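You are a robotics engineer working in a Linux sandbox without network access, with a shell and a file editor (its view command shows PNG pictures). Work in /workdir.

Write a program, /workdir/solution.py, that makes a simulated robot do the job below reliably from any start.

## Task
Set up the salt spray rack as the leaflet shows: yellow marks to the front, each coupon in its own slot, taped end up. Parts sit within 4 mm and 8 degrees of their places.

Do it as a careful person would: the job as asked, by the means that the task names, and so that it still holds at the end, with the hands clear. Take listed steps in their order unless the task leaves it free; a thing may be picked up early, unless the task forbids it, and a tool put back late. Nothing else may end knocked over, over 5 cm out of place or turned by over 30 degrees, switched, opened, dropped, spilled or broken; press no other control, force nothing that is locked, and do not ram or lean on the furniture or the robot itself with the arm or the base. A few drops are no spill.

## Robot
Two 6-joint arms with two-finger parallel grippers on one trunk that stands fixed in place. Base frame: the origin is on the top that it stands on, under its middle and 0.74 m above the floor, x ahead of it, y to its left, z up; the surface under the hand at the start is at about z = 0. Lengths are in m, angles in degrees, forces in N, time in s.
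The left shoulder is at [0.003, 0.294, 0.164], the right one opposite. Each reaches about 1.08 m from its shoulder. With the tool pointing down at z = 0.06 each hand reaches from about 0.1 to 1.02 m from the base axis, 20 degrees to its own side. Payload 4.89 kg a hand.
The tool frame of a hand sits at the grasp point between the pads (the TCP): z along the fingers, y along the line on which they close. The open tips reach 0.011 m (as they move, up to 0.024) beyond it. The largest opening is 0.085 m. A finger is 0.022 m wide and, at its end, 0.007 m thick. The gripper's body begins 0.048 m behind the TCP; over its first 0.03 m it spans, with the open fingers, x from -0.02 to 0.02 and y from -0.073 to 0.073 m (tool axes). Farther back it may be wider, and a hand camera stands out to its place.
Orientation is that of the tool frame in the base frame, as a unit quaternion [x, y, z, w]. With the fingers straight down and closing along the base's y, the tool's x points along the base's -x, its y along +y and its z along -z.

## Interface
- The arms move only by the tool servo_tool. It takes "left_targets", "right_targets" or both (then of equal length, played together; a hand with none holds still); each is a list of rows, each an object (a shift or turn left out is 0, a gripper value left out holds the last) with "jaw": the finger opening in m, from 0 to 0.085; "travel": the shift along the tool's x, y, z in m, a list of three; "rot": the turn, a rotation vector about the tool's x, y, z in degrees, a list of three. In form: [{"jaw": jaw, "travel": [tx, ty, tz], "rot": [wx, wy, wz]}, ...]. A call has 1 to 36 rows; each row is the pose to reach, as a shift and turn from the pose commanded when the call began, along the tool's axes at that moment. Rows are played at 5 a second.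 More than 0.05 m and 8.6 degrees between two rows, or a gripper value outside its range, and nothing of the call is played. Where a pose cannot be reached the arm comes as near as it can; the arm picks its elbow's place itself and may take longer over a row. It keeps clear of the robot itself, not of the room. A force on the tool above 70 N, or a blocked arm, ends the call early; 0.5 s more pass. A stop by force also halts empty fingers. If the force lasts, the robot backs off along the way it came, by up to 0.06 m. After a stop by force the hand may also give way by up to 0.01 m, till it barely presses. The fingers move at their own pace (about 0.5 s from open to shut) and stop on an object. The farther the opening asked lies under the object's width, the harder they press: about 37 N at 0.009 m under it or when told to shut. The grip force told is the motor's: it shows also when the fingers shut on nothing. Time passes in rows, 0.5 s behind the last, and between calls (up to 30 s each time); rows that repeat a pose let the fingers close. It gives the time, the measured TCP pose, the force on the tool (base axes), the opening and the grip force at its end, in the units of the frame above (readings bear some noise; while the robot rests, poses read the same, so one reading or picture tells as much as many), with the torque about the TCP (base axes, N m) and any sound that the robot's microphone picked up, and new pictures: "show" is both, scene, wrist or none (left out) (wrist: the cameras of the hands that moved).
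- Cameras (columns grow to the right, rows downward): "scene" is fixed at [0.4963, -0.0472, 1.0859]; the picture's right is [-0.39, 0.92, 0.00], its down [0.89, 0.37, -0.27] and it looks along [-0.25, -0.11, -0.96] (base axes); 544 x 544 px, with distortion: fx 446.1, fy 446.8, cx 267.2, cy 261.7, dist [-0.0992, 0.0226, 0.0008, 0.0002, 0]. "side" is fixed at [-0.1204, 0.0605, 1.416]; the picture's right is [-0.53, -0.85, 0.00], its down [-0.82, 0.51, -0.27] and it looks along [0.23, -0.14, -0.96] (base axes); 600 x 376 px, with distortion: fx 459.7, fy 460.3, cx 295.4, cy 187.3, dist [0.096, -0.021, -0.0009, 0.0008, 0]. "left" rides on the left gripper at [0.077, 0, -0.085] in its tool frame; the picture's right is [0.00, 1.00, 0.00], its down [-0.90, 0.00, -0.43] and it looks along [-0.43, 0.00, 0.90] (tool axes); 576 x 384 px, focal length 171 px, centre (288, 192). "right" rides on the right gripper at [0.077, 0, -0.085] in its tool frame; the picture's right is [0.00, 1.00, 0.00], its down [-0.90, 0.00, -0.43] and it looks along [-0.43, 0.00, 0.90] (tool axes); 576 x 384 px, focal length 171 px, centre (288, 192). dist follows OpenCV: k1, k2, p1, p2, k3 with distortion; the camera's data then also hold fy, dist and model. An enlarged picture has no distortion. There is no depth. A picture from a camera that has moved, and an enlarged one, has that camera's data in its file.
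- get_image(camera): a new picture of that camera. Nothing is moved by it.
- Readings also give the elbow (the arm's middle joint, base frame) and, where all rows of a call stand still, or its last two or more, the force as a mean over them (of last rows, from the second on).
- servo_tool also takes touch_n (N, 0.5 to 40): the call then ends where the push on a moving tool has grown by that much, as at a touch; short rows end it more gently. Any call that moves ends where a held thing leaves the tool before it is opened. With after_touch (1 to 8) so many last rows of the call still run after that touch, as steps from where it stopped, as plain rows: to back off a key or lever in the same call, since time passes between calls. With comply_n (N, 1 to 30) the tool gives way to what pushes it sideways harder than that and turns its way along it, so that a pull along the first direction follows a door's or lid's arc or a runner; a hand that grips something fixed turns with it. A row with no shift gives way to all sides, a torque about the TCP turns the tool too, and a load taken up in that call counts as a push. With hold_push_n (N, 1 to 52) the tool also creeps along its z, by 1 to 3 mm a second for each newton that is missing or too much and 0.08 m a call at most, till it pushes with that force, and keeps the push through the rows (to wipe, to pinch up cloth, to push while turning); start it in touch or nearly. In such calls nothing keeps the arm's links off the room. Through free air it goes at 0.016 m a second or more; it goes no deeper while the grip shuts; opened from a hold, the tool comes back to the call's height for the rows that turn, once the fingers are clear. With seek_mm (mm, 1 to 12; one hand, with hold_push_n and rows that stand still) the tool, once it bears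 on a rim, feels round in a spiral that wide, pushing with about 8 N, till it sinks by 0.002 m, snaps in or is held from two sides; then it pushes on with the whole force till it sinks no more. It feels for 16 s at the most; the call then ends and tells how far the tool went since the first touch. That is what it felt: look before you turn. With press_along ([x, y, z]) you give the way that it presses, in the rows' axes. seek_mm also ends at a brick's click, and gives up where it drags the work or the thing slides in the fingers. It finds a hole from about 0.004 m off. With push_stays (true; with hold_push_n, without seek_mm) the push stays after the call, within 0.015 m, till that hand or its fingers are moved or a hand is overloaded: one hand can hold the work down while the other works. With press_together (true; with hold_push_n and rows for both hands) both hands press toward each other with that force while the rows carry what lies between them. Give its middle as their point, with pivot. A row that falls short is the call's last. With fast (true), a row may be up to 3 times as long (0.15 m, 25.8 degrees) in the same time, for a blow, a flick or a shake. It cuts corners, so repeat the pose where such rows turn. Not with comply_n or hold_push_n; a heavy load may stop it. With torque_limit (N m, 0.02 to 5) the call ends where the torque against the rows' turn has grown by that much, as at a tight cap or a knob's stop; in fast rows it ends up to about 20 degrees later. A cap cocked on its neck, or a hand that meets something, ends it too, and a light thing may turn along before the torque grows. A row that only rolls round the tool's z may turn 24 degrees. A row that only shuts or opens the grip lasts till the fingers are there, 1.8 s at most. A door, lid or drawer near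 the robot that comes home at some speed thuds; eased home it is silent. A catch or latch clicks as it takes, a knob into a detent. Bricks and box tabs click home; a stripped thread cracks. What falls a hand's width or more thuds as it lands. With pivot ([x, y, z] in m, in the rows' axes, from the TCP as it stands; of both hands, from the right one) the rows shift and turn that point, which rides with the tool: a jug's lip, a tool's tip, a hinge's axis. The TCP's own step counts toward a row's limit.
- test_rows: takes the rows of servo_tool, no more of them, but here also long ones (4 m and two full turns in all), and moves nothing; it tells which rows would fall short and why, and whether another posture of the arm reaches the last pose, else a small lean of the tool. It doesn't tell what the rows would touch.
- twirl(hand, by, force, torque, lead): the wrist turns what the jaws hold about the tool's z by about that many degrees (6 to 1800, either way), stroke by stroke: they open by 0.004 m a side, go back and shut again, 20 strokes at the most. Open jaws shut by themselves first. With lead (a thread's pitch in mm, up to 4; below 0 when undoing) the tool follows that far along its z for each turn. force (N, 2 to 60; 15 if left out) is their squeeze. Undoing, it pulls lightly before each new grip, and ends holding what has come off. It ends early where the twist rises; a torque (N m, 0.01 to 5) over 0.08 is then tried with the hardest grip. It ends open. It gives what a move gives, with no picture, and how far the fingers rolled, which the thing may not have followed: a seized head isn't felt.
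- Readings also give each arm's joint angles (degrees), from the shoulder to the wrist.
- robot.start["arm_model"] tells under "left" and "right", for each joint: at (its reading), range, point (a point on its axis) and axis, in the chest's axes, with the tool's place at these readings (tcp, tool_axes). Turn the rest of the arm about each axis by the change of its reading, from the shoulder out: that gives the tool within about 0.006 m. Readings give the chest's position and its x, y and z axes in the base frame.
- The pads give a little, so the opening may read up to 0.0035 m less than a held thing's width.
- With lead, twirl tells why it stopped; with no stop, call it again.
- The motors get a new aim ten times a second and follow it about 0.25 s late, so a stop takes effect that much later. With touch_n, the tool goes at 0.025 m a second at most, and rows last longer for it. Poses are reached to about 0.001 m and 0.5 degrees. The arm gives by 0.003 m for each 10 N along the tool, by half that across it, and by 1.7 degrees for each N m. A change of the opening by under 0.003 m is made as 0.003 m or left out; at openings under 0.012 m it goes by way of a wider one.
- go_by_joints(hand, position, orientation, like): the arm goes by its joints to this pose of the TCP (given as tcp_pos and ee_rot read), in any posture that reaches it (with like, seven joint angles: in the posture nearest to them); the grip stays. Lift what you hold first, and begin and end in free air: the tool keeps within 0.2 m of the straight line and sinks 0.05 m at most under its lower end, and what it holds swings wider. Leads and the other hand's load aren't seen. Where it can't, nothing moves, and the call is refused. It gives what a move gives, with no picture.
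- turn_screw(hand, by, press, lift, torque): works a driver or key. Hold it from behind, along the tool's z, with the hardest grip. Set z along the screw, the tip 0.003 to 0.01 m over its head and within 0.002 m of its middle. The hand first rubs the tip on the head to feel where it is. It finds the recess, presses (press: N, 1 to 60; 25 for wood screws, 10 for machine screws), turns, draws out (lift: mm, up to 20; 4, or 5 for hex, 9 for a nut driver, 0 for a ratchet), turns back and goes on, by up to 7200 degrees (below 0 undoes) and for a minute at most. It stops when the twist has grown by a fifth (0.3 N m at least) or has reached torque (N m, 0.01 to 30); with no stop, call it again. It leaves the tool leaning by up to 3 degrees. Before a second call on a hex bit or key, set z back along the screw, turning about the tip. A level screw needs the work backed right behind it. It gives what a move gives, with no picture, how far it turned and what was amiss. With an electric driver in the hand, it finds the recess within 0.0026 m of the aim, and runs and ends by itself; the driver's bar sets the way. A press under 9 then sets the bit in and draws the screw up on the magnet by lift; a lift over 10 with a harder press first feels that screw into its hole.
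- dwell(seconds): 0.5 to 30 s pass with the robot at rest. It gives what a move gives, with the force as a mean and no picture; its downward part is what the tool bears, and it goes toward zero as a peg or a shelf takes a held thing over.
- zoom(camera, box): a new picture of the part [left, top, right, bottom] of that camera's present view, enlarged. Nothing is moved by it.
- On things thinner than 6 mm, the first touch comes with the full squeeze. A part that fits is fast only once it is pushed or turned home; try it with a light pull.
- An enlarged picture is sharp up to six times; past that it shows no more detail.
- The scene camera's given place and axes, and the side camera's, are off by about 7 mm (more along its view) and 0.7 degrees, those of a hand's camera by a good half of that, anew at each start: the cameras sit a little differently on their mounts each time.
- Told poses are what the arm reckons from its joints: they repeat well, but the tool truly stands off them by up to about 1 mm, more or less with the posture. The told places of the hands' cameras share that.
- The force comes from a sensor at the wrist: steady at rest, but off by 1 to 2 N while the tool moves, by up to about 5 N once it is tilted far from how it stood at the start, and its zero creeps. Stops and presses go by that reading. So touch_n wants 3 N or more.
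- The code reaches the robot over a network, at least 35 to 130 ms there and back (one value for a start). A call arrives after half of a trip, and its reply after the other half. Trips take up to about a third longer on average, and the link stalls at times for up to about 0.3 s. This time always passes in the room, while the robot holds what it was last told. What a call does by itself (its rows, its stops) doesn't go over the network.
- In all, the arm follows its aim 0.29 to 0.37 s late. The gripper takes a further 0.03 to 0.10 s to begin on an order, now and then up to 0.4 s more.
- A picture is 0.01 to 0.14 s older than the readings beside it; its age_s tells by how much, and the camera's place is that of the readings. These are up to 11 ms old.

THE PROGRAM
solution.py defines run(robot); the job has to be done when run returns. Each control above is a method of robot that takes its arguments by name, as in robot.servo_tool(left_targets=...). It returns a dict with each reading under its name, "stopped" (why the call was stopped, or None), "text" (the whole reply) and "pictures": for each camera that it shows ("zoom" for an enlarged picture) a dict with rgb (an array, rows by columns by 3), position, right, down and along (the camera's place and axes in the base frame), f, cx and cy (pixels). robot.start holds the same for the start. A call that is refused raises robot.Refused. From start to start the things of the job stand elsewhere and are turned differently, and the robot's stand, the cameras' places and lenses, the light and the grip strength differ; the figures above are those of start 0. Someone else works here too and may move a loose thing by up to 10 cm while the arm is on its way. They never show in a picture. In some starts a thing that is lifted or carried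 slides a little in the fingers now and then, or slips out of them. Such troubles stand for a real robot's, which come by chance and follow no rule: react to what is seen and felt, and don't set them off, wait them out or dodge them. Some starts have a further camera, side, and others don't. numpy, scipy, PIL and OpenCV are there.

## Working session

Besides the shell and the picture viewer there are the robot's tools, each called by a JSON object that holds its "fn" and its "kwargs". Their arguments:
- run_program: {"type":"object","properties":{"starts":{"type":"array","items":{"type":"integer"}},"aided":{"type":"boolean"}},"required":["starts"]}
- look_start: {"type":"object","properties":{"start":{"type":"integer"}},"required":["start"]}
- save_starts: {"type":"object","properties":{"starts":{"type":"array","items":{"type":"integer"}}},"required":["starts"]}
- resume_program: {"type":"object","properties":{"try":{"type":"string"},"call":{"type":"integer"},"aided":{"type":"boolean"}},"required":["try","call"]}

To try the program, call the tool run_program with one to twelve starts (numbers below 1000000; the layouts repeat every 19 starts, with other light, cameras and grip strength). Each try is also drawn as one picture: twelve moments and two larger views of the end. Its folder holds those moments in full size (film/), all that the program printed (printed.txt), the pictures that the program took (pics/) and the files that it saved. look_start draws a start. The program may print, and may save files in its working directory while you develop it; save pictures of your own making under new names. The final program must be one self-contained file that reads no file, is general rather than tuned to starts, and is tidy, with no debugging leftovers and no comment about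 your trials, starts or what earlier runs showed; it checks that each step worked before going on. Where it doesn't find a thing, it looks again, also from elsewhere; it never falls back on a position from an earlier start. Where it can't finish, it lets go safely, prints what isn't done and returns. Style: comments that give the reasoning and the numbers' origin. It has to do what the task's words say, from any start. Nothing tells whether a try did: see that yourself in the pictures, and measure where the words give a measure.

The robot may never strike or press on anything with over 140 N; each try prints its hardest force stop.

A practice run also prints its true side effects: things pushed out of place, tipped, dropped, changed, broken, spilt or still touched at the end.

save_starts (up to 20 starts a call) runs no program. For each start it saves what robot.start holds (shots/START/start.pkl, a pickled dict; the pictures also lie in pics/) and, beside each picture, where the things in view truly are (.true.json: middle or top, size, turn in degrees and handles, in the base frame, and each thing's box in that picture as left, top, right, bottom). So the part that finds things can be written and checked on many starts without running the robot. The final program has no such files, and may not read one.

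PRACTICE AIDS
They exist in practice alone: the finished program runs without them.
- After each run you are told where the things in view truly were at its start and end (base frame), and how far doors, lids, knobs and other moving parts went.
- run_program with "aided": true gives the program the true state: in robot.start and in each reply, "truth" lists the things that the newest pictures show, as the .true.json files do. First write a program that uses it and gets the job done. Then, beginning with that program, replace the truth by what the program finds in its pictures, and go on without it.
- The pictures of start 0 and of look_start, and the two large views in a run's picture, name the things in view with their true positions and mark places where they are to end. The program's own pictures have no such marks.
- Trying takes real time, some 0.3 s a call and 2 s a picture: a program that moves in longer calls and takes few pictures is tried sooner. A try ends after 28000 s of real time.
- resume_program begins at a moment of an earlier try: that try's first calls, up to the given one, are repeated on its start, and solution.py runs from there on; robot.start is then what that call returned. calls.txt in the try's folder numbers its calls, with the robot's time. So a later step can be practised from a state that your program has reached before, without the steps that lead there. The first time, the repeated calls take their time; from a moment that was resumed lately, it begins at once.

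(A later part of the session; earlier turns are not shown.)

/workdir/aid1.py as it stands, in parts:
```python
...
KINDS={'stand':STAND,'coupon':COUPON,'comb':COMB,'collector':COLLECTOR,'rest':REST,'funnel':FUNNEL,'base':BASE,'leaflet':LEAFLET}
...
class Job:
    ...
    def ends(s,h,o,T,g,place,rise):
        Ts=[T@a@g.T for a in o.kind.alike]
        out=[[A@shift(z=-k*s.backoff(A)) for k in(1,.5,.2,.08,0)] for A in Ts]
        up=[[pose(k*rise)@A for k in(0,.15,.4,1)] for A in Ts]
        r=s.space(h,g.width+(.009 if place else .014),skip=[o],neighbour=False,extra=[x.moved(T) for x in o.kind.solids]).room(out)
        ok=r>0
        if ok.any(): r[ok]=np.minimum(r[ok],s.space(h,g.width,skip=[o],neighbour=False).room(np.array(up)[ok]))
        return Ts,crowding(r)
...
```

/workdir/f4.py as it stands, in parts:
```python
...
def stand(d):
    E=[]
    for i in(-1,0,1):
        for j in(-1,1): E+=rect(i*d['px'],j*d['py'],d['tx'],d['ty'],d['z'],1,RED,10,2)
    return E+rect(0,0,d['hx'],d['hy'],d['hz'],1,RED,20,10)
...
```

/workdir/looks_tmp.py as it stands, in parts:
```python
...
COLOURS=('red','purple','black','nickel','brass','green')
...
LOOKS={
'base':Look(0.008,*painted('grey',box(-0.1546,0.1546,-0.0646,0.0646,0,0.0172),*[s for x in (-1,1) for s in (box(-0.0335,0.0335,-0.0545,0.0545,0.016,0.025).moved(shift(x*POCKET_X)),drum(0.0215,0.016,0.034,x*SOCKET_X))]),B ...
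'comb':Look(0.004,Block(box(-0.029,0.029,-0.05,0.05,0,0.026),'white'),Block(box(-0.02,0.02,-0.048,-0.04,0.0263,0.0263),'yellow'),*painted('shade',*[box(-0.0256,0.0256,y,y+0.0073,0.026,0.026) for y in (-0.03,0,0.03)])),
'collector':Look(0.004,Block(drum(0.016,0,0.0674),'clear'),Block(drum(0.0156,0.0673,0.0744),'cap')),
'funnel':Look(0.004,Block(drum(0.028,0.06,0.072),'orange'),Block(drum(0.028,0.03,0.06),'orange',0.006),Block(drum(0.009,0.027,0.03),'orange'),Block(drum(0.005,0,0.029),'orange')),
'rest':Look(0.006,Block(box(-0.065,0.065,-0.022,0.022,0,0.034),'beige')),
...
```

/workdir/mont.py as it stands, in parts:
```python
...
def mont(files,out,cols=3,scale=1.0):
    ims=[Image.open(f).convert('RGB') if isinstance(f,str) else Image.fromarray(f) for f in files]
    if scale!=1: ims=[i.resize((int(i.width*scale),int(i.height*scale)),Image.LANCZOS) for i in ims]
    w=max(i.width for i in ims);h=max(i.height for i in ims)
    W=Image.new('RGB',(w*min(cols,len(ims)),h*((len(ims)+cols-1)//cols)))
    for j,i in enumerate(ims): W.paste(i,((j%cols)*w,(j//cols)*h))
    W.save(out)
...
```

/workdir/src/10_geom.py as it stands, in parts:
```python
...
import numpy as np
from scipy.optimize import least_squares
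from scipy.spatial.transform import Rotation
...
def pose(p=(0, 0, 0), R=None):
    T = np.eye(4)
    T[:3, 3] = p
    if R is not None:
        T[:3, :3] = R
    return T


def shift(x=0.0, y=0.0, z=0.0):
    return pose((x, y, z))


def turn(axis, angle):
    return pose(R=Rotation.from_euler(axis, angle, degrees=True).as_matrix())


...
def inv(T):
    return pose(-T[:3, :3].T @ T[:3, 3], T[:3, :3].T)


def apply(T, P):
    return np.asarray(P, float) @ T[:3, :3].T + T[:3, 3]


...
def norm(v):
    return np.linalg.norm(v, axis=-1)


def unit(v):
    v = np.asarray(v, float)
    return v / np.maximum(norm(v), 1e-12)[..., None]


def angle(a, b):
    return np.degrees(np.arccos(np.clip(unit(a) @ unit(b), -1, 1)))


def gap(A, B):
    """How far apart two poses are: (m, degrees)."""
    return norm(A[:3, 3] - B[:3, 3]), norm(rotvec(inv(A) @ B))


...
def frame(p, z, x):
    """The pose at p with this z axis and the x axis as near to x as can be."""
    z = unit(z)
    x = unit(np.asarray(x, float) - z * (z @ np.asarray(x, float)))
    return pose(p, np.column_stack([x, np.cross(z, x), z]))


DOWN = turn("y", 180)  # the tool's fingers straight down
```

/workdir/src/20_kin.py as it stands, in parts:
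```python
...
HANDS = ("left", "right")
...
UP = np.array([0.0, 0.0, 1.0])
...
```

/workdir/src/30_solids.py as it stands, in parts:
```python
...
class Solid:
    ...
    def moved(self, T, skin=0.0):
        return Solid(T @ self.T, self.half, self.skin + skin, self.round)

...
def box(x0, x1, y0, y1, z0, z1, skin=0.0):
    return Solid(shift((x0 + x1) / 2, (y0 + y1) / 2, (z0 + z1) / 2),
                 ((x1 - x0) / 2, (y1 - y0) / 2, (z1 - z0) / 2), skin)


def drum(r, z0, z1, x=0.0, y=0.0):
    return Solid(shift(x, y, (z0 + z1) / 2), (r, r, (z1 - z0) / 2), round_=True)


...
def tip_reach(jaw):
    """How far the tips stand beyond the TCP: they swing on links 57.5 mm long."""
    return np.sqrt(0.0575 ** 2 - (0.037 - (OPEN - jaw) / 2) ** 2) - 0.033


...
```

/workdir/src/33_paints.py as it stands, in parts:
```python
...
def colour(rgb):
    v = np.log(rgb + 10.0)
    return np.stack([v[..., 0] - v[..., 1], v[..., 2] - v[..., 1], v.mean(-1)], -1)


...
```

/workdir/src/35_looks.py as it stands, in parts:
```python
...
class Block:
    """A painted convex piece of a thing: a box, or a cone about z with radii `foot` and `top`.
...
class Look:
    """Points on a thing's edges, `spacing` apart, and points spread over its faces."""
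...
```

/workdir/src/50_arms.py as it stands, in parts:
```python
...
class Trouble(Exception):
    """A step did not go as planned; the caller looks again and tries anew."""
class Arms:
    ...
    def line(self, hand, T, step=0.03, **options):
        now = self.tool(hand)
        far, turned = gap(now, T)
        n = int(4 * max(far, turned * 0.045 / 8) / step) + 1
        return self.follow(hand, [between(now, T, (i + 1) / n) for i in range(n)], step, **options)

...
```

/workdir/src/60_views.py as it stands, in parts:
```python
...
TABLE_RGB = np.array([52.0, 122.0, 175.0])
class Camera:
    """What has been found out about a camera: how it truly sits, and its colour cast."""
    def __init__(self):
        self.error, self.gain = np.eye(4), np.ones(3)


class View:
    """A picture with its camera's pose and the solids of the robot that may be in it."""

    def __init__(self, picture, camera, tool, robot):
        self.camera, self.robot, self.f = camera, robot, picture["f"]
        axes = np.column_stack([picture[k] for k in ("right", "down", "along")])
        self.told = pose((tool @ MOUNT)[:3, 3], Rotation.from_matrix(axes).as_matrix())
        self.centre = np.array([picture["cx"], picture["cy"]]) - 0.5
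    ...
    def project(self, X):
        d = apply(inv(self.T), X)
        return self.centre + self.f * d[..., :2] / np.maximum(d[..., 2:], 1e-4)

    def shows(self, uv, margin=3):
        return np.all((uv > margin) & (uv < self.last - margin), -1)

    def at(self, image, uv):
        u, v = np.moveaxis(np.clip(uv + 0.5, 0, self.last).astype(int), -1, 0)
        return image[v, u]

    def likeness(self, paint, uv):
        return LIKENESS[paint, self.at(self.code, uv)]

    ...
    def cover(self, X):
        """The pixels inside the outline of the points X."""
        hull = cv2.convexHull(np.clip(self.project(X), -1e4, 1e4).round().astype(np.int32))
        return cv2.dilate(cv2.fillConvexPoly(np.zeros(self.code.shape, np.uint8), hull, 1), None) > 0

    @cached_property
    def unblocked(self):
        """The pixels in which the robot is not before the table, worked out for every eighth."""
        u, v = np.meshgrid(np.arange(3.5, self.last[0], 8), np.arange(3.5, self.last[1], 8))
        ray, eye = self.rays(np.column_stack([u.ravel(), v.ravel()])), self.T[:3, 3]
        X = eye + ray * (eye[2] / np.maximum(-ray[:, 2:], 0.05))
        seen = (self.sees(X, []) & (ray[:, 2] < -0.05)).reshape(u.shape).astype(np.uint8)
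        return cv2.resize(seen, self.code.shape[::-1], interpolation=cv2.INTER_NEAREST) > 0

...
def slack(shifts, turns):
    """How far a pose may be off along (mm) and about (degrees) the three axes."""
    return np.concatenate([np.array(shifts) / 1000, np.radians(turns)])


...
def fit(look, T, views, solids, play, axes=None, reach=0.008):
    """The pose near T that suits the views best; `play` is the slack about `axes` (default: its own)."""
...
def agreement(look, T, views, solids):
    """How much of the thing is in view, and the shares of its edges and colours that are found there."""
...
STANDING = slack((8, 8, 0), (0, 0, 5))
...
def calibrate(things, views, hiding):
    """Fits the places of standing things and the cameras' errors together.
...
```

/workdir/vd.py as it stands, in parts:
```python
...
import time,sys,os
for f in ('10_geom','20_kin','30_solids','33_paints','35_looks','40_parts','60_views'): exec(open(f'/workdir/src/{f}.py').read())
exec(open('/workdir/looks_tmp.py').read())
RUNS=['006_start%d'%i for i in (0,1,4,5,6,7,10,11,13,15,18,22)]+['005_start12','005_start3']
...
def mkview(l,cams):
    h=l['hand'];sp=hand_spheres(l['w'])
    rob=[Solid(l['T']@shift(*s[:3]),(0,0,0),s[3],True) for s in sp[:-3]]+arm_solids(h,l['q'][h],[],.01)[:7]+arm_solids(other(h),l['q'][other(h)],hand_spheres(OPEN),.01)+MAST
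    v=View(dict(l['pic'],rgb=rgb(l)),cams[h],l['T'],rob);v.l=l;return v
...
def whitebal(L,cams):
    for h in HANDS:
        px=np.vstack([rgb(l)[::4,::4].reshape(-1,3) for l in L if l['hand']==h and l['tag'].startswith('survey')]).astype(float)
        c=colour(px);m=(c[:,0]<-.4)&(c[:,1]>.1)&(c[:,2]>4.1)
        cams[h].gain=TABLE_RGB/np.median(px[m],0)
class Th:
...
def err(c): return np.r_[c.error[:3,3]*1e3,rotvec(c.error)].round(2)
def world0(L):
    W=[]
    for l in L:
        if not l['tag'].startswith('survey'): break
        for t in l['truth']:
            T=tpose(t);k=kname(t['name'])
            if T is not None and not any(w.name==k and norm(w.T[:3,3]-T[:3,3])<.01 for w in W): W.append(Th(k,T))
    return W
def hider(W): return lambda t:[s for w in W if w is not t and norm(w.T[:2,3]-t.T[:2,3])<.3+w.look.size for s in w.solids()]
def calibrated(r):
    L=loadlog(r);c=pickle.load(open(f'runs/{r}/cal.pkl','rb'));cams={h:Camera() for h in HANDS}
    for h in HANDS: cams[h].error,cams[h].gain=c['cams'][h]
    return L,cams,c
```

```bash
cd /workdir && cp -r src src_old && cat > src/40_parts.py <<'EOF'


# ------------------------------------------------------------------ the things
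# Sizes were measured in close pictures. Each thing's frame has its origin in the
# middle of its foot and z up; the front of base and comb (yellow mark) is -y.
class Grasp:
    """The tool's pose in a part's frame, for pads that reach `depth` past the origin of F.

    The jaws close along F's y. `pitch` leans the hand about that line, away from
    F's z. To `skim` is to go on down until the fingertips touch what the part lies on."""

    def __init__(self, F, width, pitch, depth, cost=0.0, skim=False):
        self.T = F @ turn("y", pitch) @ DOWN @ shift(z=depth - tip_reach(width))
        self.width, self.cost, self.skim = width, cost + abs(pitch) / 30, skim


def corner_grasp(F, width, pitch, cost=0.0, skim=False):
    """A grasp that puts the pads' lowest corner level with F's origin (they are 22 mm wide)."""
    p = np.radians(pitch)
    return Grasp(F @ shift(z=0.004 * np.cos(p) + 0.011 * abs(np.sin(p))), width, pitch, 0.004, cost, skim)


class Kind:
    """`spheres` are its shape while it is carried, `alike` the turns about z that leave
    it the same, and `rests` the ways in which it can be put down on the table."""

    def __init__(self, name, look, solids=None, spheres=(), grasps=(), alike=(0,), rests=()):
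        self.name, self.look, self.solids = name, look, solids or look.solids
        self.spheres, self.grasps = np.array(spheres), sorted(grasps, key=lambda g: g.cost)
        self.alike = np.array([turn("z", a) for a in alike])
        self.round = len(alike) > 2
        self.rests = [shift(z=-apply(T, look.corners)[:, 2].min()) @ T @ shift(0, 0, 0) for T in rests]


class Thing:
    """T is where it was last seen; unless `known`, it may be somewhere else by now."""

    def __init__(self, kind):
        self.kind, self.name, self.look = kind, kind.name, kind.look
        self.T, self.known = None, False

    def solids(self):
        return [s.moved(self.T) for s in self.kind.solids]

    def middle(self):
        return apply(self.T, self.look.centre)


def painted(paint, *solids):
    return [Block(s, paint) for s in solids]


POCKET_X, SOCKET_X, PLATE_Z = 0.044, 0.125, 0.018
_POCKETS = [box(x - 0.0335, x + 0.0335, -0.0545, 0.0545, 0.016, 0.025) for x in (-POCKET_X, POCKET_X)]
_SOCKETS = [drum(0.0215, 0.016, 0.034, x) for x in (-SOCKET_X, SOCKET_X)]
# The plate's edges are rounded, so its outline is a little smaller than the plate.
BASE = Kind("base", Look(0.008, *painted("grey", box(-0.1546, 0.1546, -0.0646, 0.0646, 0, 0.0172), *_POCKETS, *_SOCKETS),
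                         Block(box(-0.1505, 0.1505, -0.0634, -0.0576, 0.0183, 0.0183), "yellow")),
            [box(-0.155, 0.155, -0.065, 0.065, 0, PLATE_Z), *_POCKETS, *_SOCKETS])
HOLDERS = [shift(x, y, 0.004) for x in (-0.082, 0, 0.082) for y in (-0.034, 0.034)]
STAND = Kind("stand", Look(0.008, *painted("beige", box(-0.115, 0.115, -0.05, 0.05, 0, 0.004), *[
    box(-0.0312, 0.0312, -0.0073, 0.0073, -0.001, 0.0158).moved(T) for T in HOLDERS])))
REST = Kind("rest", Look(0.006, Block(box(-0.065, 0.065, -0.022, 0.022, 0, 0.034), "beige")))
# The leaflet leans back by 30 degrees over its foot plate and prop.
_SHEET = shift(0, -0.0965, 0.003) @ turn("x", -30)
LEAFLET = Kind("leaflet", Look(0.012, Block(box(-0.21, 0.21, 0, 0.002, 0, 0.3).moved(_SHEET), "white")),
               [box(-0.21, 0.21, 0, 0.05, 0, 0.3, 0.001).moved(_SHEET),
                box(-0.21, 0.21, -0.097, 0.097, 0, 0.004, 0.001), box(-0.21, 0.21, 0.02, 0.097, 0, 0.2, 0.001)])

ALL_ROUND = range(-165, 181, 15)
ACROSS = [turn("z", 90), turn("z", -90)]
# A comb is held across its width, the pads 3.5 mm over the pocket's rim. The other grasps
# are for one that has tumbled, which is stood on its end and then taken anew.
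COMB = Kind(
    "comb",
    Look(0.004, Block(box(-0.029, 0.029, -0.05, 0.05, 0, 0.026), "white"),
         Block(box(-0.02, 0.02, -0.048, -0.04, 0.0263, 0.0263), "yellow"),
         *painted("shade", *[box(-0.0256, 0.0256, y, y + 0.0073, 0.026, 0.026) for y in (-0.03, 0, 0.03)])),
    spheres=[(x, y, 0.013, 0.015) for x in (-0.017, 0.017) for y in (-0.038, -0.013, 0.013, 0.038)],
    grasps=[corner_grasp(shift(0, y, 0.0105) @ F, 0.058, pitch, abs(y) / 0.015)
            for y in (0, -0.015, 0.015, -0.03, 0.03) for F in ACROSS for pitch in range(-45, 46, 15)]
    + [Grasp(shift(0, y, 0.013) @ F, 0.058, pitch, 0.004, 3)
       for y in (-0.03, 0.03) for F in ACROSS for pitch in ALL_ROUND if abs(pitch) >= 45]
    + [Grasp(shift(0, y, 0.013) @ turn("x", a), 0.026, pitch, 0.01, 5)
       for y in (-0.025, 0.025) for a in (-90, 90) for pitch in ALL_ROUND],
    rests=[turn("x", a) for a in (0, 90, -90)])

# A coupon is held by its edges, else by the tape, so that its test faces stay clean.
# One that lies flat is skimmed off by its edges or its ends.
_COUPON_GRASPS = (
    [Grasp(shift(z=0.059) @ ACROSS[0], 0.05, pitch, 0.014) for pitch in range(-80, 81, 10)]
    + [Grasp(shift(z=0.067) @ ACROSS[0], 0.05, pitch, 0.008, 1) for pitch in range(-80, 81, 10)]
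    + [Grasp(shift(x, 0, 0.067), 0.0035, pitch, 0.008, 4 + abs(x) / 0.012)
       for x in (0, -0.014, 0.014) for pitch in range(-60, 61, 15)]
    + [corner_grasp(shift(0, -0.002, z) @ turn("x", 90) @ F, 0.05, pitch, cost, True)
       for z, cost in ((0.056, 4), (0.038, 5), (0.018, 7)) for F in ACROSS for pitch in range(-45, 46, 15)]
    + [corner_grasp(shift(x, -0.002, 0.0375) @ turn("x", 90) @ turn("z", a), 0.075, pitch, 8, True)
       for x in (0, -0.015, 0.015) for a in (0, 180) for pitch in (-30, 0, 30)])
COUPONS = [Kind(
    paint,
    Look(0.004, Block(box(-0.025, 0.025, -0.0015, 0.0015, 0, 0.067), paint),
         Block(box(-0.02525, 0.02525, -0.00176, 0.00176, 0.066, 0.0752), "tape")),
    [box(-0.025, 0.025, -0.0015, 0.0015, 0, 0.075)],
    [(x, 0, z, 0.005) for x in (-0.021, -0.007, 0.007, 0.021) for z in (0.004, 0.02, 0.037, 0.054, 0.071)],
    _COUPON_GRASPS, (0, 180), [turn("x", 90)]) for paint in ("red", "purple", "black", "nickel", "brass", "green")]

COLLECTOR = Kind(
    "collector", Look(0.004, Block(drum(0.016, 0, 0.0674), "clear"), Block(drum(0.0156, 0.0673, 0.0744), "cap")),
    [drum(0.016, 0, 0.075)], [(0, 0, z, 0.018) for z in (0.014, 0.03, 0.046, 0.062)],
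    [Grasp(shift(z=0.058), 0.032, pitch, 0.014) for pitch in range(-30, 46, 15)]
    + [Grasp(shift(z=z), 0.032, pitch, 0.007, cost)
       for z, cost in ((0.056, 1), (0.038, 2), (0.016, 3)) for pitch in ALL_ROUND],
    range(0, 360, 15), [np.eye(4), turn("x", 90)])

# A funnel is held by the band under its rim, or by the spout if it lies mouth down.
# Lying on band and spout, its axis is 68 degrees from upright.
FUNNEL = Kind(
    "funnel",
    Look(0.004, Block(drum(0.028, 0.03, 0.06), "orange", foot=0.006),
         *painted("orange", drum(0.028, 0.06, 0.072), drum(0.009, 0.0265, 0.03), drum(0.005, 0, 0.029))),
    [drum(0.028, 0.057, 0.072), drum(0.023, 0.049, 0.057), drum(0.017, 0.04, 0.049),
     drum(0.011, 0.027, 0.04), drum(0.005, 0, 0.03)],
    [(0, 0, 0.005, 0.006), (0, 0, 0.022, 0.01), (0, 0, 0.058, 0.031)],
    [Grasp(shift(z=0.066), 0.056, pitch, 0.012) for pitch in ALL_ROUND]
    + [Grasp(shift(z=0.012), 0.01, pitch, 0.003, 4) for pitch in ALL_ROUND if abs(pitch) >= 60],
    range(0, 360, 15), [turn("x", 68)])
EOF
sed -i 's/ @ T @ shift(0, 0, 0) for T in rests/ @ T for T in rests/' src/40_parts.py
cat > src/65_search.py <<'EOF'


# ------------------------------------------------------------------ finding things
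TABLE = PAINT_NAMES.index("table")


def table_extent(views):
    """The blue top's near, far, right and left edge. Walls stand on the last three."""
    x, y = np.meshgrid(np.arange(-0.4, 1.1, 0.005), np.arange(-1.2, 1.2, 0.005), indexing="ij")
    blue = seen = 0
    for view in views:
        uv = view.project(np.stack([x, y, 0 * x], -1))
        clear = view.shows(uv) & view.at(view.unblocked, uv)
        seen, blue = seen + clear, blue + clear * (view.likeness(TABLE, uv) > 0.5)
    top = cv2.morphologyEx((blue > 0.4 * seen).astype(np.uint8), cv2.MORPH_OPEN, np.ones((5, 5)))
    # A row or column belongs to the table if 15 cm of it are blue.
    rows, columns = x[top.sum(1) >= 30, 0], y[0, top.sum(0) >= 30]
    if not (len(rows) and len(columns)):
        raise Trouble("the table top is not in view")
    return np.array([rows.min(), rows.max(), columns.min(), columns.max()])


class Clues:
    """Where a view has colours of `look` that neither the table nor a known thing accounts for."""

    def __init__(self, view, look, known, table):
        self.view, self.look = view, look
        code = view.code[::2, ::2]
        top = np.stack(np.meshgrid(np.linspace(*table[:2], 30), np.linspace(*table[2:], 30), 0), -1).reshape(-1, 3)
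        usable = view.unblocked[::2, ::2] & view.cover(top[apply(inv(view.T), top)[:, 2] > 0.02])
        new = 1 - LIKENESS[TABLE, code]
        for thing in known:
            if not view.shows(view.project(apply(thing.T, thing.look.spot))).any():
                continue
            if thing.kind is LEAFLET:  # its drawings show every part
                usable &= ~view.cover(apply(thing.T, [*thing.look.corners, (-0.21, 0.097, 0), (0.21, 0.097, 0)]))
                continue
            for block in thing.look.blocks:
                inside = view.cover(apply(thing.T, np.vstack([block.low, block.top])))
                new[inside] *= 1 - LIKENESS[PAINT_NAMES.index(block.paint), code[inside]]
        # A pixel speaks for the thing if it has its colour and is new, and against it if it has not.
        paints, self.layer = np.unique(look.spot_paint, return_inverse=True)
        like = np.array([LIKENESS[paint, code] for paint in paints])
        self.maps = np.pad(usable * (like * (new - 0.15) - 0.45 * (1 - like)), ((0, 0), (1, 1), (1, 1)))
        lens = np.array([[view.f, 0, view.centre[0] + 3], [0, view.f, view.centre[1] + 3], [0, 0, 2]])
        self.onto_maps = lens @ inv(view.T)[:3]

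    def gain(self, T, spots):
        """How well the first so many points of the thing suit the clues, in each of the poses T."""
        look = self.look
        points = np.insert(look.spot[:spots], 3, 1, 1).T.astype(np.float32)
        u, v, w = (self.onto_maps @ T).astype(np.float32).transpose(1, 0, 2) @ points
        w = np.maximum(w, 1e-3)
        u, v = ((a / w).clip(0, n - 1).astype(np.int32) for a, n in zip((u, v), self.maps.shape[:0:-1]))
        eye = np.einsum("ki,kij->kj", self.view.T[:3, 3] - T[:, :3, 3], T[:, :3, :3])
        facing = np.maximum(unit(eye - look.centre) @ look.spot_normal[:spots].T, 0)
        return np.mean(facing * self.maps[self.layer[:spots], v, u], 1)


def turns(vectors):
    T = np.tile(np.eye(4), (len(vectors), 1, 1))
    T[:, :3, :3] = Rotation.from_rotvec(vectors).as_matrix()
    return T


def candidates(look, clues, area, upright, rng):
    """Poses whose colours suit the clues, best first.

    Random poses all over `area` are sifted with ever more points of the thing,
    and the best of them climb on by random steps."""
    def best(T, spots, n):
        return T[np.argsort(-sum(c.gain(T, spots) for c in clues))[:n]]

    def lowest(T):
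        return np.min(T[:, 2, :3] @ look.corners[::1 + len(look.corners) // 50].T + T[:, 2, 3:], 1)

    near, far, right, left = area
    n = int(np.clip((far - near) * (left - right) * (4e4 if upright else 3e5), 5000, 1.5e5))
    T = turns(rng.uniform(0, 2 * np.pi, (n, 1)) * UP)
    if not upright:  # half of them square to the table, the others any way round
        T[::2] = T[::2] @ turns(np.pi / 2 * np.array([(0, 0, 0), (1, 0, 0), (0, 1, 0)]))[np.arange(len(T[::2])) % 3]
        T[1::2] = T[1::2] @ turns(rng.normal(size=(n // 2, 3)) * 1.5)
        T[:, 2, 3] = rng.exponential(0.012, n) - lowest(T)
    T[:, :2, 3] = rng.uniform((near, right), (far, left), (n, 2)) - T[:, :2, :3] @ look.centre
    T = best(best(T, 24, 2000), 120, 60)
    free = np.array([1, 1, 0, 0, 0, 1] if upright else [1] * 6)
    for size in np.geomspace(0.5, 0.04, 8 if upright else 14):
        step = rng.normal(size=(len(T) * 24, 6)) * free * size * rng.uniform(0.2, 1, (len(T) * 24, 1))
        step[::24] = 0
        step[1::24], step[2::24], step[3::24] = np.pi * np.eye(6)[3:] * free  # end for end
        D = turns(step[:, 3:])
        D[:, :3, 3] = step[:, :3] * look.size * 0.6
        tried = np.repeat(T, 24, 0) @ shift(*look.centre) @ D @ shift(*-look.centre)
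        if not upright:
            tried[:, 2, 3] -= np.minimum(lowest(tried), 0)
        gain = sum(c.gain(tried, 200) for c in clues).reshape(-1, 24)
        order = np.argsort(-gain.max(1))[:max(16, int(0.85 * len(T)))]
        T, gain = tried.reshape(-1, 24, 4, 4)[order, gain.argmax(1)[order]], gain.max(1)[order]
    return T[gain > max(0, 0.4 * gain[0])]
EOF
python3 - <<'EOF'
s=open('/workdir/src/60_views.py').read()
s=s.replace('''        """The pixels inside the outline of the points X."""
        hull = cv2.convexHull(np.clip(self.project(X), -1e4, 1e4).round().astype(np.int32))
        return cv2.dilate(cv2.fillConvexPoly(np.zeros(self.code.shape, np.uint8), hull, 1), None) > 0
''','''        """The pixels (every second one) inside the outline of the points X, or next to it."""
        mask = np.zeros(self.code[::2, ::2].shape, np.uint8)
        if len(X):
            cv2.fillConvexPoly(mask, cv2.convexHull(np.clip(self.project(X) / 2, -1e4, 1e4).round().astype(np.int32)), 1)
        return cv2.dilate(mask, None) > 0
''')
s=s.replace('''        self.error, self.gain = np.eye(4), np.ones(3)
''','''        self.error, self.gain = np.eye(4), np.ones(3)

    def balance(self, pictures):
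        """Sets the gains so that the table, which fills much of the pictures, has its usual blue."""
        rgb = np.vstack([p["rgb"][::4, ::4].reshape(-1, 3) for p in pictures]).astype(float)
        red, blue, bright = colour(rgb).T
        table = (red < -0.4) & (blue > 0.1) & (bright > 4)
        if table.sum() > 100:
            self.gain = TABLE_RGB / np.median(rgb[table], 0)
''')
open('/workdir/src/60_views.py','w').write(s)
EOF
cat > src/70_scene.py <<'EOF'


# ------------------------------------------------------------------ what is where
# How far a thing may be from where it was last seen, about upright axes through its foot.
AT_REST = slack((3, 3, 0.5), (1.5, 1.5, 3))
ANYHOW = slack((5, 5, 5), (8, 8, 8))
# Least shares of its edges and of its colours that must be found where a thing is said to be.
EDGES_FOUND, COLOURS_FOUND = 0.27, 0.45


def offset(kind, A, B):
    """How far apart two poses of a thing are, for all that one can see: (m at its middle, degrees)."""
    far = norm(apply(A, kind.look.centre) - apply(B, kind.look.centre))
    if kind.round:
        return far, angle(A[:3, 2], B[:3, 2])
    return far, min(gap(A @ a, B)[1] for a in kind.alike)


class Scene:
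    """The things on the table, as the pictures have shown them."""

    def __init__(self):
        kinds = (LEAFLET, BASE, STAND, REST, COMB, COMB, FUNNEL, FUNNEL, COLLECTOR, COLLECTOR, *COUPONS)
        self.things = [Thing(kind) for kind in kinds]
        self.leaflet, self.base, self.stand, self.rest = self.things[:4]
        self.parts = self.things[4:]
        self.table = None
        self.rng = np.random.default_rng(0)

    def known(self, *but):
        return [t for t in self.things if t.known and t not in but]

    def lost(self):
        return [t for t in self.things if not t.known]

    def hiding(self, thing):
        return [s.moved(t.T) for t in self.known(thing) for s in t.look.solids]

    def put(self, thing, T):
        # A round thing's x axis is kept level, so that level grasps are among its turns.
        if thing.kind.round:
            T = frame(T[:3, 3], T[:3, 2], np.cross(UP, T[:3, 2]) if angle(T[:3, 2], UP) > 10 else (1, 0, 0))
        thing.T, thing.known = T, True

    def match(self, thing, T, views, play, axes=None, reach=0.008):
        """The best pose near T and how well it is borne out: 1 is just enough, None too little in view."""
        hiding = self.hiding(thing)
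        T = fit(thing.look, T, views, hiding, play, axes, reach)
        shown, edges, colours = agreement(thing.look, T, views, hiding)
        return T, None if shown < 20 else min(edges / EDGES_FOUND, colours / COLOURS_FOUND) + 0.01 * edges * colours

    def refit(self, thing, views, play=AT_REST, reach=0.008):
        """Brings the thing's pose up to date. False: it is not there; None: the views do not tell."""
        if thing not in self.parts:
            play = play * (STANDING > 0)
        T, score = self.match(thing, thing.T, views, play, pose(thing.T[:3, 3]), reach)
        if score is not None and score >= 1:
            self.put(thing, T)
        return score if score is None else score >= 1

    def find(self, thing, views, area, upright):
        """Searches the views for a thing: colours say roughly where it may be, edges settle it."""
        clues = [Clues(view, thing.look, self.known(thing), self.table) for view in views]
        tried, found = [], []
        for T in candidates(thing.look, clues, area, upright, self.rng):
            if len(tried) < 6 and all(np.any(np.greater(offset(thing.kind, T, old), (0.008, 10))) for old in tried):
                tried.append(T)
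                T, score = self.match(thing, T, views, STANDING if upright else ANYHOW, reach=0.012)
                twin = any(t.kind is thing.kind and norm(t.middle() - apply(T, t.look.centre)) < 0.025
                           for t in self.known(thing))
                if score and score >= 1 and not twin:
                    found.append((np.prod(agreement(thing.look, T, views, self.hiding(thing))[1:]), T))
        if found:
            self.put(thing, max(found, key=lambda f: f[0])[1])
        return bool(found)

    def find_coupons(self, views):
        """Tells by their colours which of the missing coupons stands in which holder of the stand."""
        missing = [t for t in self.lost() if t.kind in COUPONS]
        spots = [T for T in self.stand.T @ HOLDERS if all(norm(t.T[:3, 3] - T[:3, 3]) > 0.01 for t in self.known())]
        if not missing or not spots:
            return
        hiding = [self.hiding(None) + [s.moved(other) for other in spots if other is not T for s in COUPONS[0].solids]
                  for T in spots]
        suits = [[agreement(t.look, T, views, solids)[2] for T, solids in zip(spots, hiding)] for t in missing]
        placed = [missing[i] for i, j in zip(*linear_sum_assignment(suits, maximize=True))
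                  if not self.put(missing[i], spots[j])]
        for thing in placed:
            thing.known = bool(self.refit(thing, views))
EOF
sed -i 's/from scipy.optimize import least_squares/from scipy.optimize import linear_sum_assignment/' src/10_geom.py
python3 - <<'EOF'
s=open('/workdir/vd.py').read()
s=s.replace("for f in ('10_geom','20_kin','30_solids','33_paints','35_looks','40_parts','60_views'): exec(open(f'/workdir/src/{f}.py').read())\nexec(open('/workdir/looks_tmp.py').read())",
"for f in sorted(glob.glob('/workdir/src/*.py')): exec(compile(open(f).read(),f,'exec'))\nKINDS={k.name:k for k in (LEAFLET,BASE,STAND,REST,COMB,FUNNEL,COLLECTOR,*COUPONS)};LOOKS={n:k.look for n,k in KINDS.items()};COLOURS=[k.name for k in COUPONS]")
open('/workdir/vd.py','w').write(s)
EOF
cat > t8.py <<'EOF'
from vd import *
def job(r):
    L,ref,_=calibrated(r);cams={h:Camera() for h in HANDS};whitebal(L,cams);W0=world0(L)
    V=[mkview(l,cams) for l in L if l['tag'].startswith('survey')];t0=time.time()
    S=Scene();S.table=table_extent(V);out=[r]
    for t in S.things[:10]:
        S.find(t,V,S.table,True)
        if t is S.things[5]: calibrate(S.known(),V,S.hiding)
    out.append(f'{time.time()-t0:.0f}s')
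    calibrate(S.known(),V,S.hiding);S.find_coupons(V);out.append(str([(err(cams[h])-err(ref[h])).round(1).tolist() for h in HANDS]))
    for t in S.things:
        if not t.known: out.append(t.name+' NONE');continue
        tr=min([w for w in W0 if w.name==t.name] or [t],key=lambda w:norm(w.T[:3,3]-t.T[:3,3]));a=agreement(t.look,t.T,V,S.hiding(t))
        out.append(f'{t.name[:4]} {norm(tr.T[:3,3]-t.T[:3,3])*1e3:.0f} {a[1]*100:.0f}/{a[2]*100:.0f}')
    print(' | '.join(out),round(time.time()-t0),flush=True)
from multiprocessing import Pool
cv2.setNumThreads(1)
with Pool(2) as p: p.map(job,RUNS,1)
EOF
export OMP_NUM_THREADS=1 OPENBLAS_NUM_THREADS=1; time python3 t8.py
```

```text
006_start1 | 15s | [[0.8, 2.2, 2.0, 0.3, -0.1, -0.0], [1.0, 1.5, 1.5, 0.2, -0.0, -0.0]] | leaf 0 77/90 | base 0 51/85 | stan 0 45/76 | rest 0 59/72 | comb 0 63/91 | comb 1 67/88 | funn 1 82/84 | funn 1 74/79 | coll 1 62/72 | coll 1 50/74 | red 1 42/55 | purp 2 44/73 | black NONE | nick 4 36/55 | bras 1 37/46 | gree 2 44/81 25
006_start0 | 17s | [[-0.6, 0.8, 0.3, 0.1, 0.0, 0.0], [0.0, 1.6, 1.3, 0.2, 0.0, -0.0]] | leaf 1 85/89 | base 0 60/90 | stan 0 63/84 | rest 1 65/72 | comb 1 70/90 | comb 1 64/84 | funn 0 80/80 | funn 0 74/76 | coll 1 65/80 | coll 1 57/78 | red 0 53/66 | purp 1 56/70 | blac 1 55/61 | nick 1 51/85 | bras 1 51/67 | gree 1 56/76 28
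006_start4 | 20s | [[0.1, 1.2, 1.0, 0.2, -0.0, 0.1], [0.1, 0.9, 0.8, 0.2, -0.0, 0.1]] | leaf 1 82/92 | base 0 54/86 | stan 0 48/74 | rest 0 57/72 | comb 0 65/89 | comb 1 68/86 | funn 0 82/81 | funn 1 81/81 | coll 1 45/73 | collector NONE | red 1 46/67 | purple NONE | black NONE | nick 3 38/54 | bras 3 39/64 | gree 2 45/60 27
006_start5 | 20s | [[-0.6, 0.4, 0.9, 0.1, -0.0, 0.0], [-0.9, 0.6, 1.0, 0.1, 0.0, 0.0]] | leaf 1 86/89 | base 2 56/87 | stan 2 56/76 | rest 1 60/70 | comb 1 70/89 | comb 2 67/90 | funn 1 82/83 | funn 1 81/82 | coll 1 65/80 | coll 2 65/78 | red 3 49/69 | purp 3 48/56 | blac 1 52/62 | nick 7 45/72 | bras 2 45/63 | gree 1 54/67 29
006_start7 | 18s | [[-0.2, -0.2, 0.3, 0.0, 0.0, 0.0], [0.2, -0.3, 0.1, 0.0, -0.0, 0.0]] | leaf 1 83/90 | base 0 53/86 | stan 1 58/80 | rest 1 59/69 | comb 1 66/86 | comb 1 68/84 | funn 1 77/75 | funn 1 74/70 | coll 1 56/78 | coll 0 53/74 | red 1 58/72 | purp 2 57/80 | blac 1 51/71 | nick 2 56/84 | bras 0 56/75 | gree 1 57/85 30
006_start6 | 25s | [[0.2, 1.1, 1.3, 0.2, -0.0, -0.0], [-0.0, 0.4, 0.3, 0.0, 0.0, -0.0]] | leaf 1 83/88 | base 1 56/88 | stan 2 56/80 | rest 1 61/70 | comb 0 72/89 | comb 1 72/93 | funn 1 80/79 | funn 1 74/63 | coll 2 59/79 | coll 1 57/75 | red 2 67/75 | purp 3 60/81 | blac 2 57/69 | nick 4 57/78 | bras 2 62/74 | gree 1 61/90 35
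006_start11 | 17s | [[0.4, 0.5, 0.4, 0.1, -0.0, -0.0], [-0.1, 0.8, 0.7, 0.1, 0.0, 0.0]] | leaf 1 82/87 | base 0 57/89 | stan 1 59/78 | rest 0 62/72 | comb 1 69/91 | comb 0 64/85 | funn 1 80/79 | funn 1 69/58 | coll 1 59/73 | coll 1 56/76 | red 2 65/72 | purp 1 58/76 | blac 1 53/67 | nick 1 54/78 | bras 1 61/74 | gree 2 59/85 30
006_start10 | 19s | [[-0.0, 1.0, 0.4, 0.1, 0.0, -0.0], [0.1, 0.0, 0.3, 0.0, 0.0, -0.0]] | leaf 0 82/88 | base 1 58/88 | stan 1 57/80 | rest 1 62/76 | comb 0 72/94 | comb 1 69/89 | funn 1 82/82 | funn 1 77/84 | coll 0 65/79 | coll 1 56/76 | red 2 52/67 | purp 1 51/56 | blac 2 49/53 | nick 2 42/59 | bras 3 46/61 | gree 3 54/68 32
006_start13 | 16s | [[-0.4, 0.8, 0.9, 0.1, 0.0, 0.0], [0.2, -0.2, 0.2, -0.0, -0.0, -0.0]] | leaf 1 84/85 | base 0 61/88 | stan 0 58/78 | rest 1 59/72 | comb 1 68/90 | comb 0 64/93 | funn 1 85/84 | funn 1 78/79 | coll 1 57/76 | coll 1 55/73 | red 2 49/62 | purp 1 44/48 | blac 2 46/45 | nick 5 42/55 | bras 3 44/61 | gree 2 47/61 26
006_start15 | 19s | [[-0.5, 1.1, 0.5, 0.2, 0.1, -0.1], [-0.4, 0.5, 0.4, 0.0, 0.1, -0.1]] | leaf 1 80/91 | base 1 58/89 | stan 1 50/79 | rest 1 60/73 | comb 1 65/87 | comb 2 69/90 | funn 0 78/80 | funn 1 78/78 | coll 2 62/77 | coll 3 66/73 | red 1 51/62 | purp 1 47/72 | black NONE | nick 0 45/71 | bras 1 48/61 | gree 1 48/77 31
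006_start18 | 15s | [[-0.8, 0.6, 1.2, 0.1, 0.0, 0.0], [-0.8, 1.7, 1.2, 0.2, 0.0, 0.0]] | leaf 1 79/86 | base 1 56/86 | stan 2 55/73 | rest 1 59/69 | comb 1 70/90 | comb 1 69/89 | funn 1 81/80 | funn 1 76/62 | coll 1 61/78 | coll 1 58/79 | red 1 66/76 | purp 1 59/78 | blac 3 53/60 | nick 3 55/73 | bras 2 56/70 | gree 1 63/89 25
006_start22 | 16s | [[0.1, -0.2, 1.0, 0.0, -0.0, -0.0], [0.1, -0.5, 0.3, -0.0, -0.0, -0.0]] | leaf 1 83/88 | base 2 55/87 | stan 2 52/81 | rest 1 60/71 | comb 1 68/89 | comb 1 69/88 | funn 2 82/82 | funn 1 72/77 | coll 1 51/73 | coll 1 51/73 | red 1 46/77 | purp 3 43/80 | black NONE | nick 1 39/55 | bras 2 43/77 | gree 8 44/78 31
005_start12 | 19s | [[0.8, -0.3, 0.4, -0.1, -0.1, 0.0], [0.3, 1.7, 0.6, 0.2, -0.1, 0.1]] | leaf 2 85/85 | base 1 58/89 | stan 10 37/75 | rest 1 63/72 | comb 2 73/89 | comb 1 69/89 | funn 1 82/79 | funn 1 79/76 | coll 2 63/86 | coll 2 57/82 | red NONE | purple NONE | black NONE | nick 117 38/77 | bras 2 57/72 | gree 2 50/80 33
005_start3 | 20s | [[1.3, 1.0, 1.9, 0.2, -0.2, -0.1], [0.2, 1.4, 1.4, 0.2, -0.0, 0.0]] | leaf 2 81/88 | base 1 57/88 | stan 2 57/82 | rest 1 62/74 | comb 1 67/89 | comb 1 68/87 | funn 1 82/82 | funn 1 75/76 | coll 1 53/73 | coll 1 52/73 | red 2 49/79 | purp 2 46/86 | black NONE | nick 3 42/58 | bras 4 43/78 | gree 3 49/84 31
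real	3m35.290s
user	5m46.121s
sys	0m8.884s
```

```bash
cd /workdir && cat > t9.py <<'EOF'
from vd import *
def job(r):
    L,cams,c=calibrated(r);rng=np.random.default_rng(0);out=[]
    for i,see in zip(c['idx'],c['see']):
        tag=L[i]['tag'].split(':')[0]
        if tag.startswith('survey'): continue
        v=mkview(L[i],cams);W=[Th(*s) for s in see];H=hider(W)
        for w in W:
            d=norm(w.T[:2,3]-L[i]['T'][:2,3])
            if d>.25 or (tag!='wide' and d>.04): continue
            play=AT_REST if w.name in COLOURS else AT_REST*(STANDING>0)
            T=fit(w.look,w.T,[v],H(w),play,pose(w.T[:3,3]),.008);a=agreement(w.look,T,[v],H(w))
            an=rng.uniform(0,7);T0=shift(*(rng.uniform(.02,.06)*np.array([np.cos(an),np.sin(an)])))@w.T@turn('z',rng.uniform(-20,20))
            T2=fit(w.look,T0,[v],H(w),play,pose(T0[:3,3]),.008);b=agreement(w.look,T2,[v],H(w))
            out.append((tag,w.name,a,norm(apply(T,w.look.centre)-apply(w.T,w.look.centre)),b,norm(T2[:3,3]-w.T[:3,3]),r,i))
    return out
from multiprocessing import Pool
cv2.setNumThreads(1)
with Pool(2) as p: R=sum(p.map(job,RUNS,1),[])
pickle.dump(R,open('t9.pkl','wb'))
ims=[]
for n in KINDS:
    im=np.full((330,330,3),255,'u1')
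    for k in range(11): cv2.line(im,(15+30*k,15),(15+30*k,315),(225,)*3);cv2.line(im,(15,15+30*k),(315,15+30*k),(225,)*3)
    for tag,name,a,d,b,d2,r,i in R:
        if name!=n: continue
        if a[0]>20: cv2.circle(im,(int(15+300*a[1]),int(315-300*a[2])),2 if a[0]>60 else 1,(0,160,0) if tag=='wide' else (0,0,255),-1)
        if b[0]>20 and d2>.008: cv2.circle(im,(int(15+300*b[1]),int(315-300*b[2])),2 if b[0]>60 else 1,(255,0,0),-1)
    cv2.putText(im,n,(200,310),0,.6,(0,0,0));ims.append(im)
    print(n,[(t,np.percentile([x[3]*1e3 for x in R if x[1]==n and x[0]==t and x[2][0]>20] or [0],[50,95,100]).round(1).tolist()) for t in('wide','hover','near')])
mont(ims,'v/a.png',5)
EOF
export OMP_NUM_THREADS=1 OPENBLAS_NUM_THREADS=1; time python3 t9.py
```

```text
leaflet [('wide', [1.5, 3.5, 3.6]), ('hover', [0.0, 0.0, 0.0]), ('near', [0.0, 0.0, 0.0])]
base [('wide', [0.6, 1.9, 2.7]), ('hover', [0.0, 0.0, 0.0]), ('near', [0.0, 0.0, 0.0])]
stand [('wide', [0.2, 0.5, 0.6]), ('hover', [0.2, 0.3, 0.4]), ('near', [0.2, 0.3, 0.3])]
rest [('wide', [0.4, 0.8, 1.0]), ('hover', [0.0, 0.0, 0.0]), ('near', [0.0, 0.0, 0.0])]
comb [('wide', [0.2, 0.3, 0.4]), ('hover', [0.1, 0.3, 0.3]), ('near', [0.1, 0.3, 0.4])]
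funnel [('wide', [0.3, 1.1, 1.8]), ('hover', [0.2, 0.4, 0.6]), ('near', [0.2, 0.4, 0.4])]
collector [('wide', [0.8, 3.1, 3.7]), ('hover', [0.3, 1.1, 1.3]), ('near', [0.4, 1.3, 1.4])]
red [('wide', [0.5, 1.4, 2.1]), ('hover', [0.8, 0.8, 0.8]), ('near', [0.9, 1.1, 1.2])]
purple [('wide', [0.4, 0.9, 1.1]), ('hover', [0.7, 0.8, 0.8]), ('near', [0.5, 1.0, 1.2])]
black [('wide', [0.4, 1.1, 1.3]), ('hover', [0.6, 1.1, 1.3]), ('near', [0.7, 1.1, 1.2])]
nickel [('wide', [0.6, 1.6, 2.2]), ('hover', [0.7, 1.0, 1.0]), ('near', [0.8, 1.1, 1.1])]
brass [('wide', [0.4, 2.4, 3.2]), ('hover', [0.8, 1.2, 1.2]), ('near', [0.8, 1.1, 1.2])]
green [('wide', [0.5, 1.5, 2.2]), ('hover', [0.8, 0.9, 0.9]), ('near', [0.7, 1.0, 1.1])]
real	0m28.999s
user	0m48.816s
sys	0m0.733s
```

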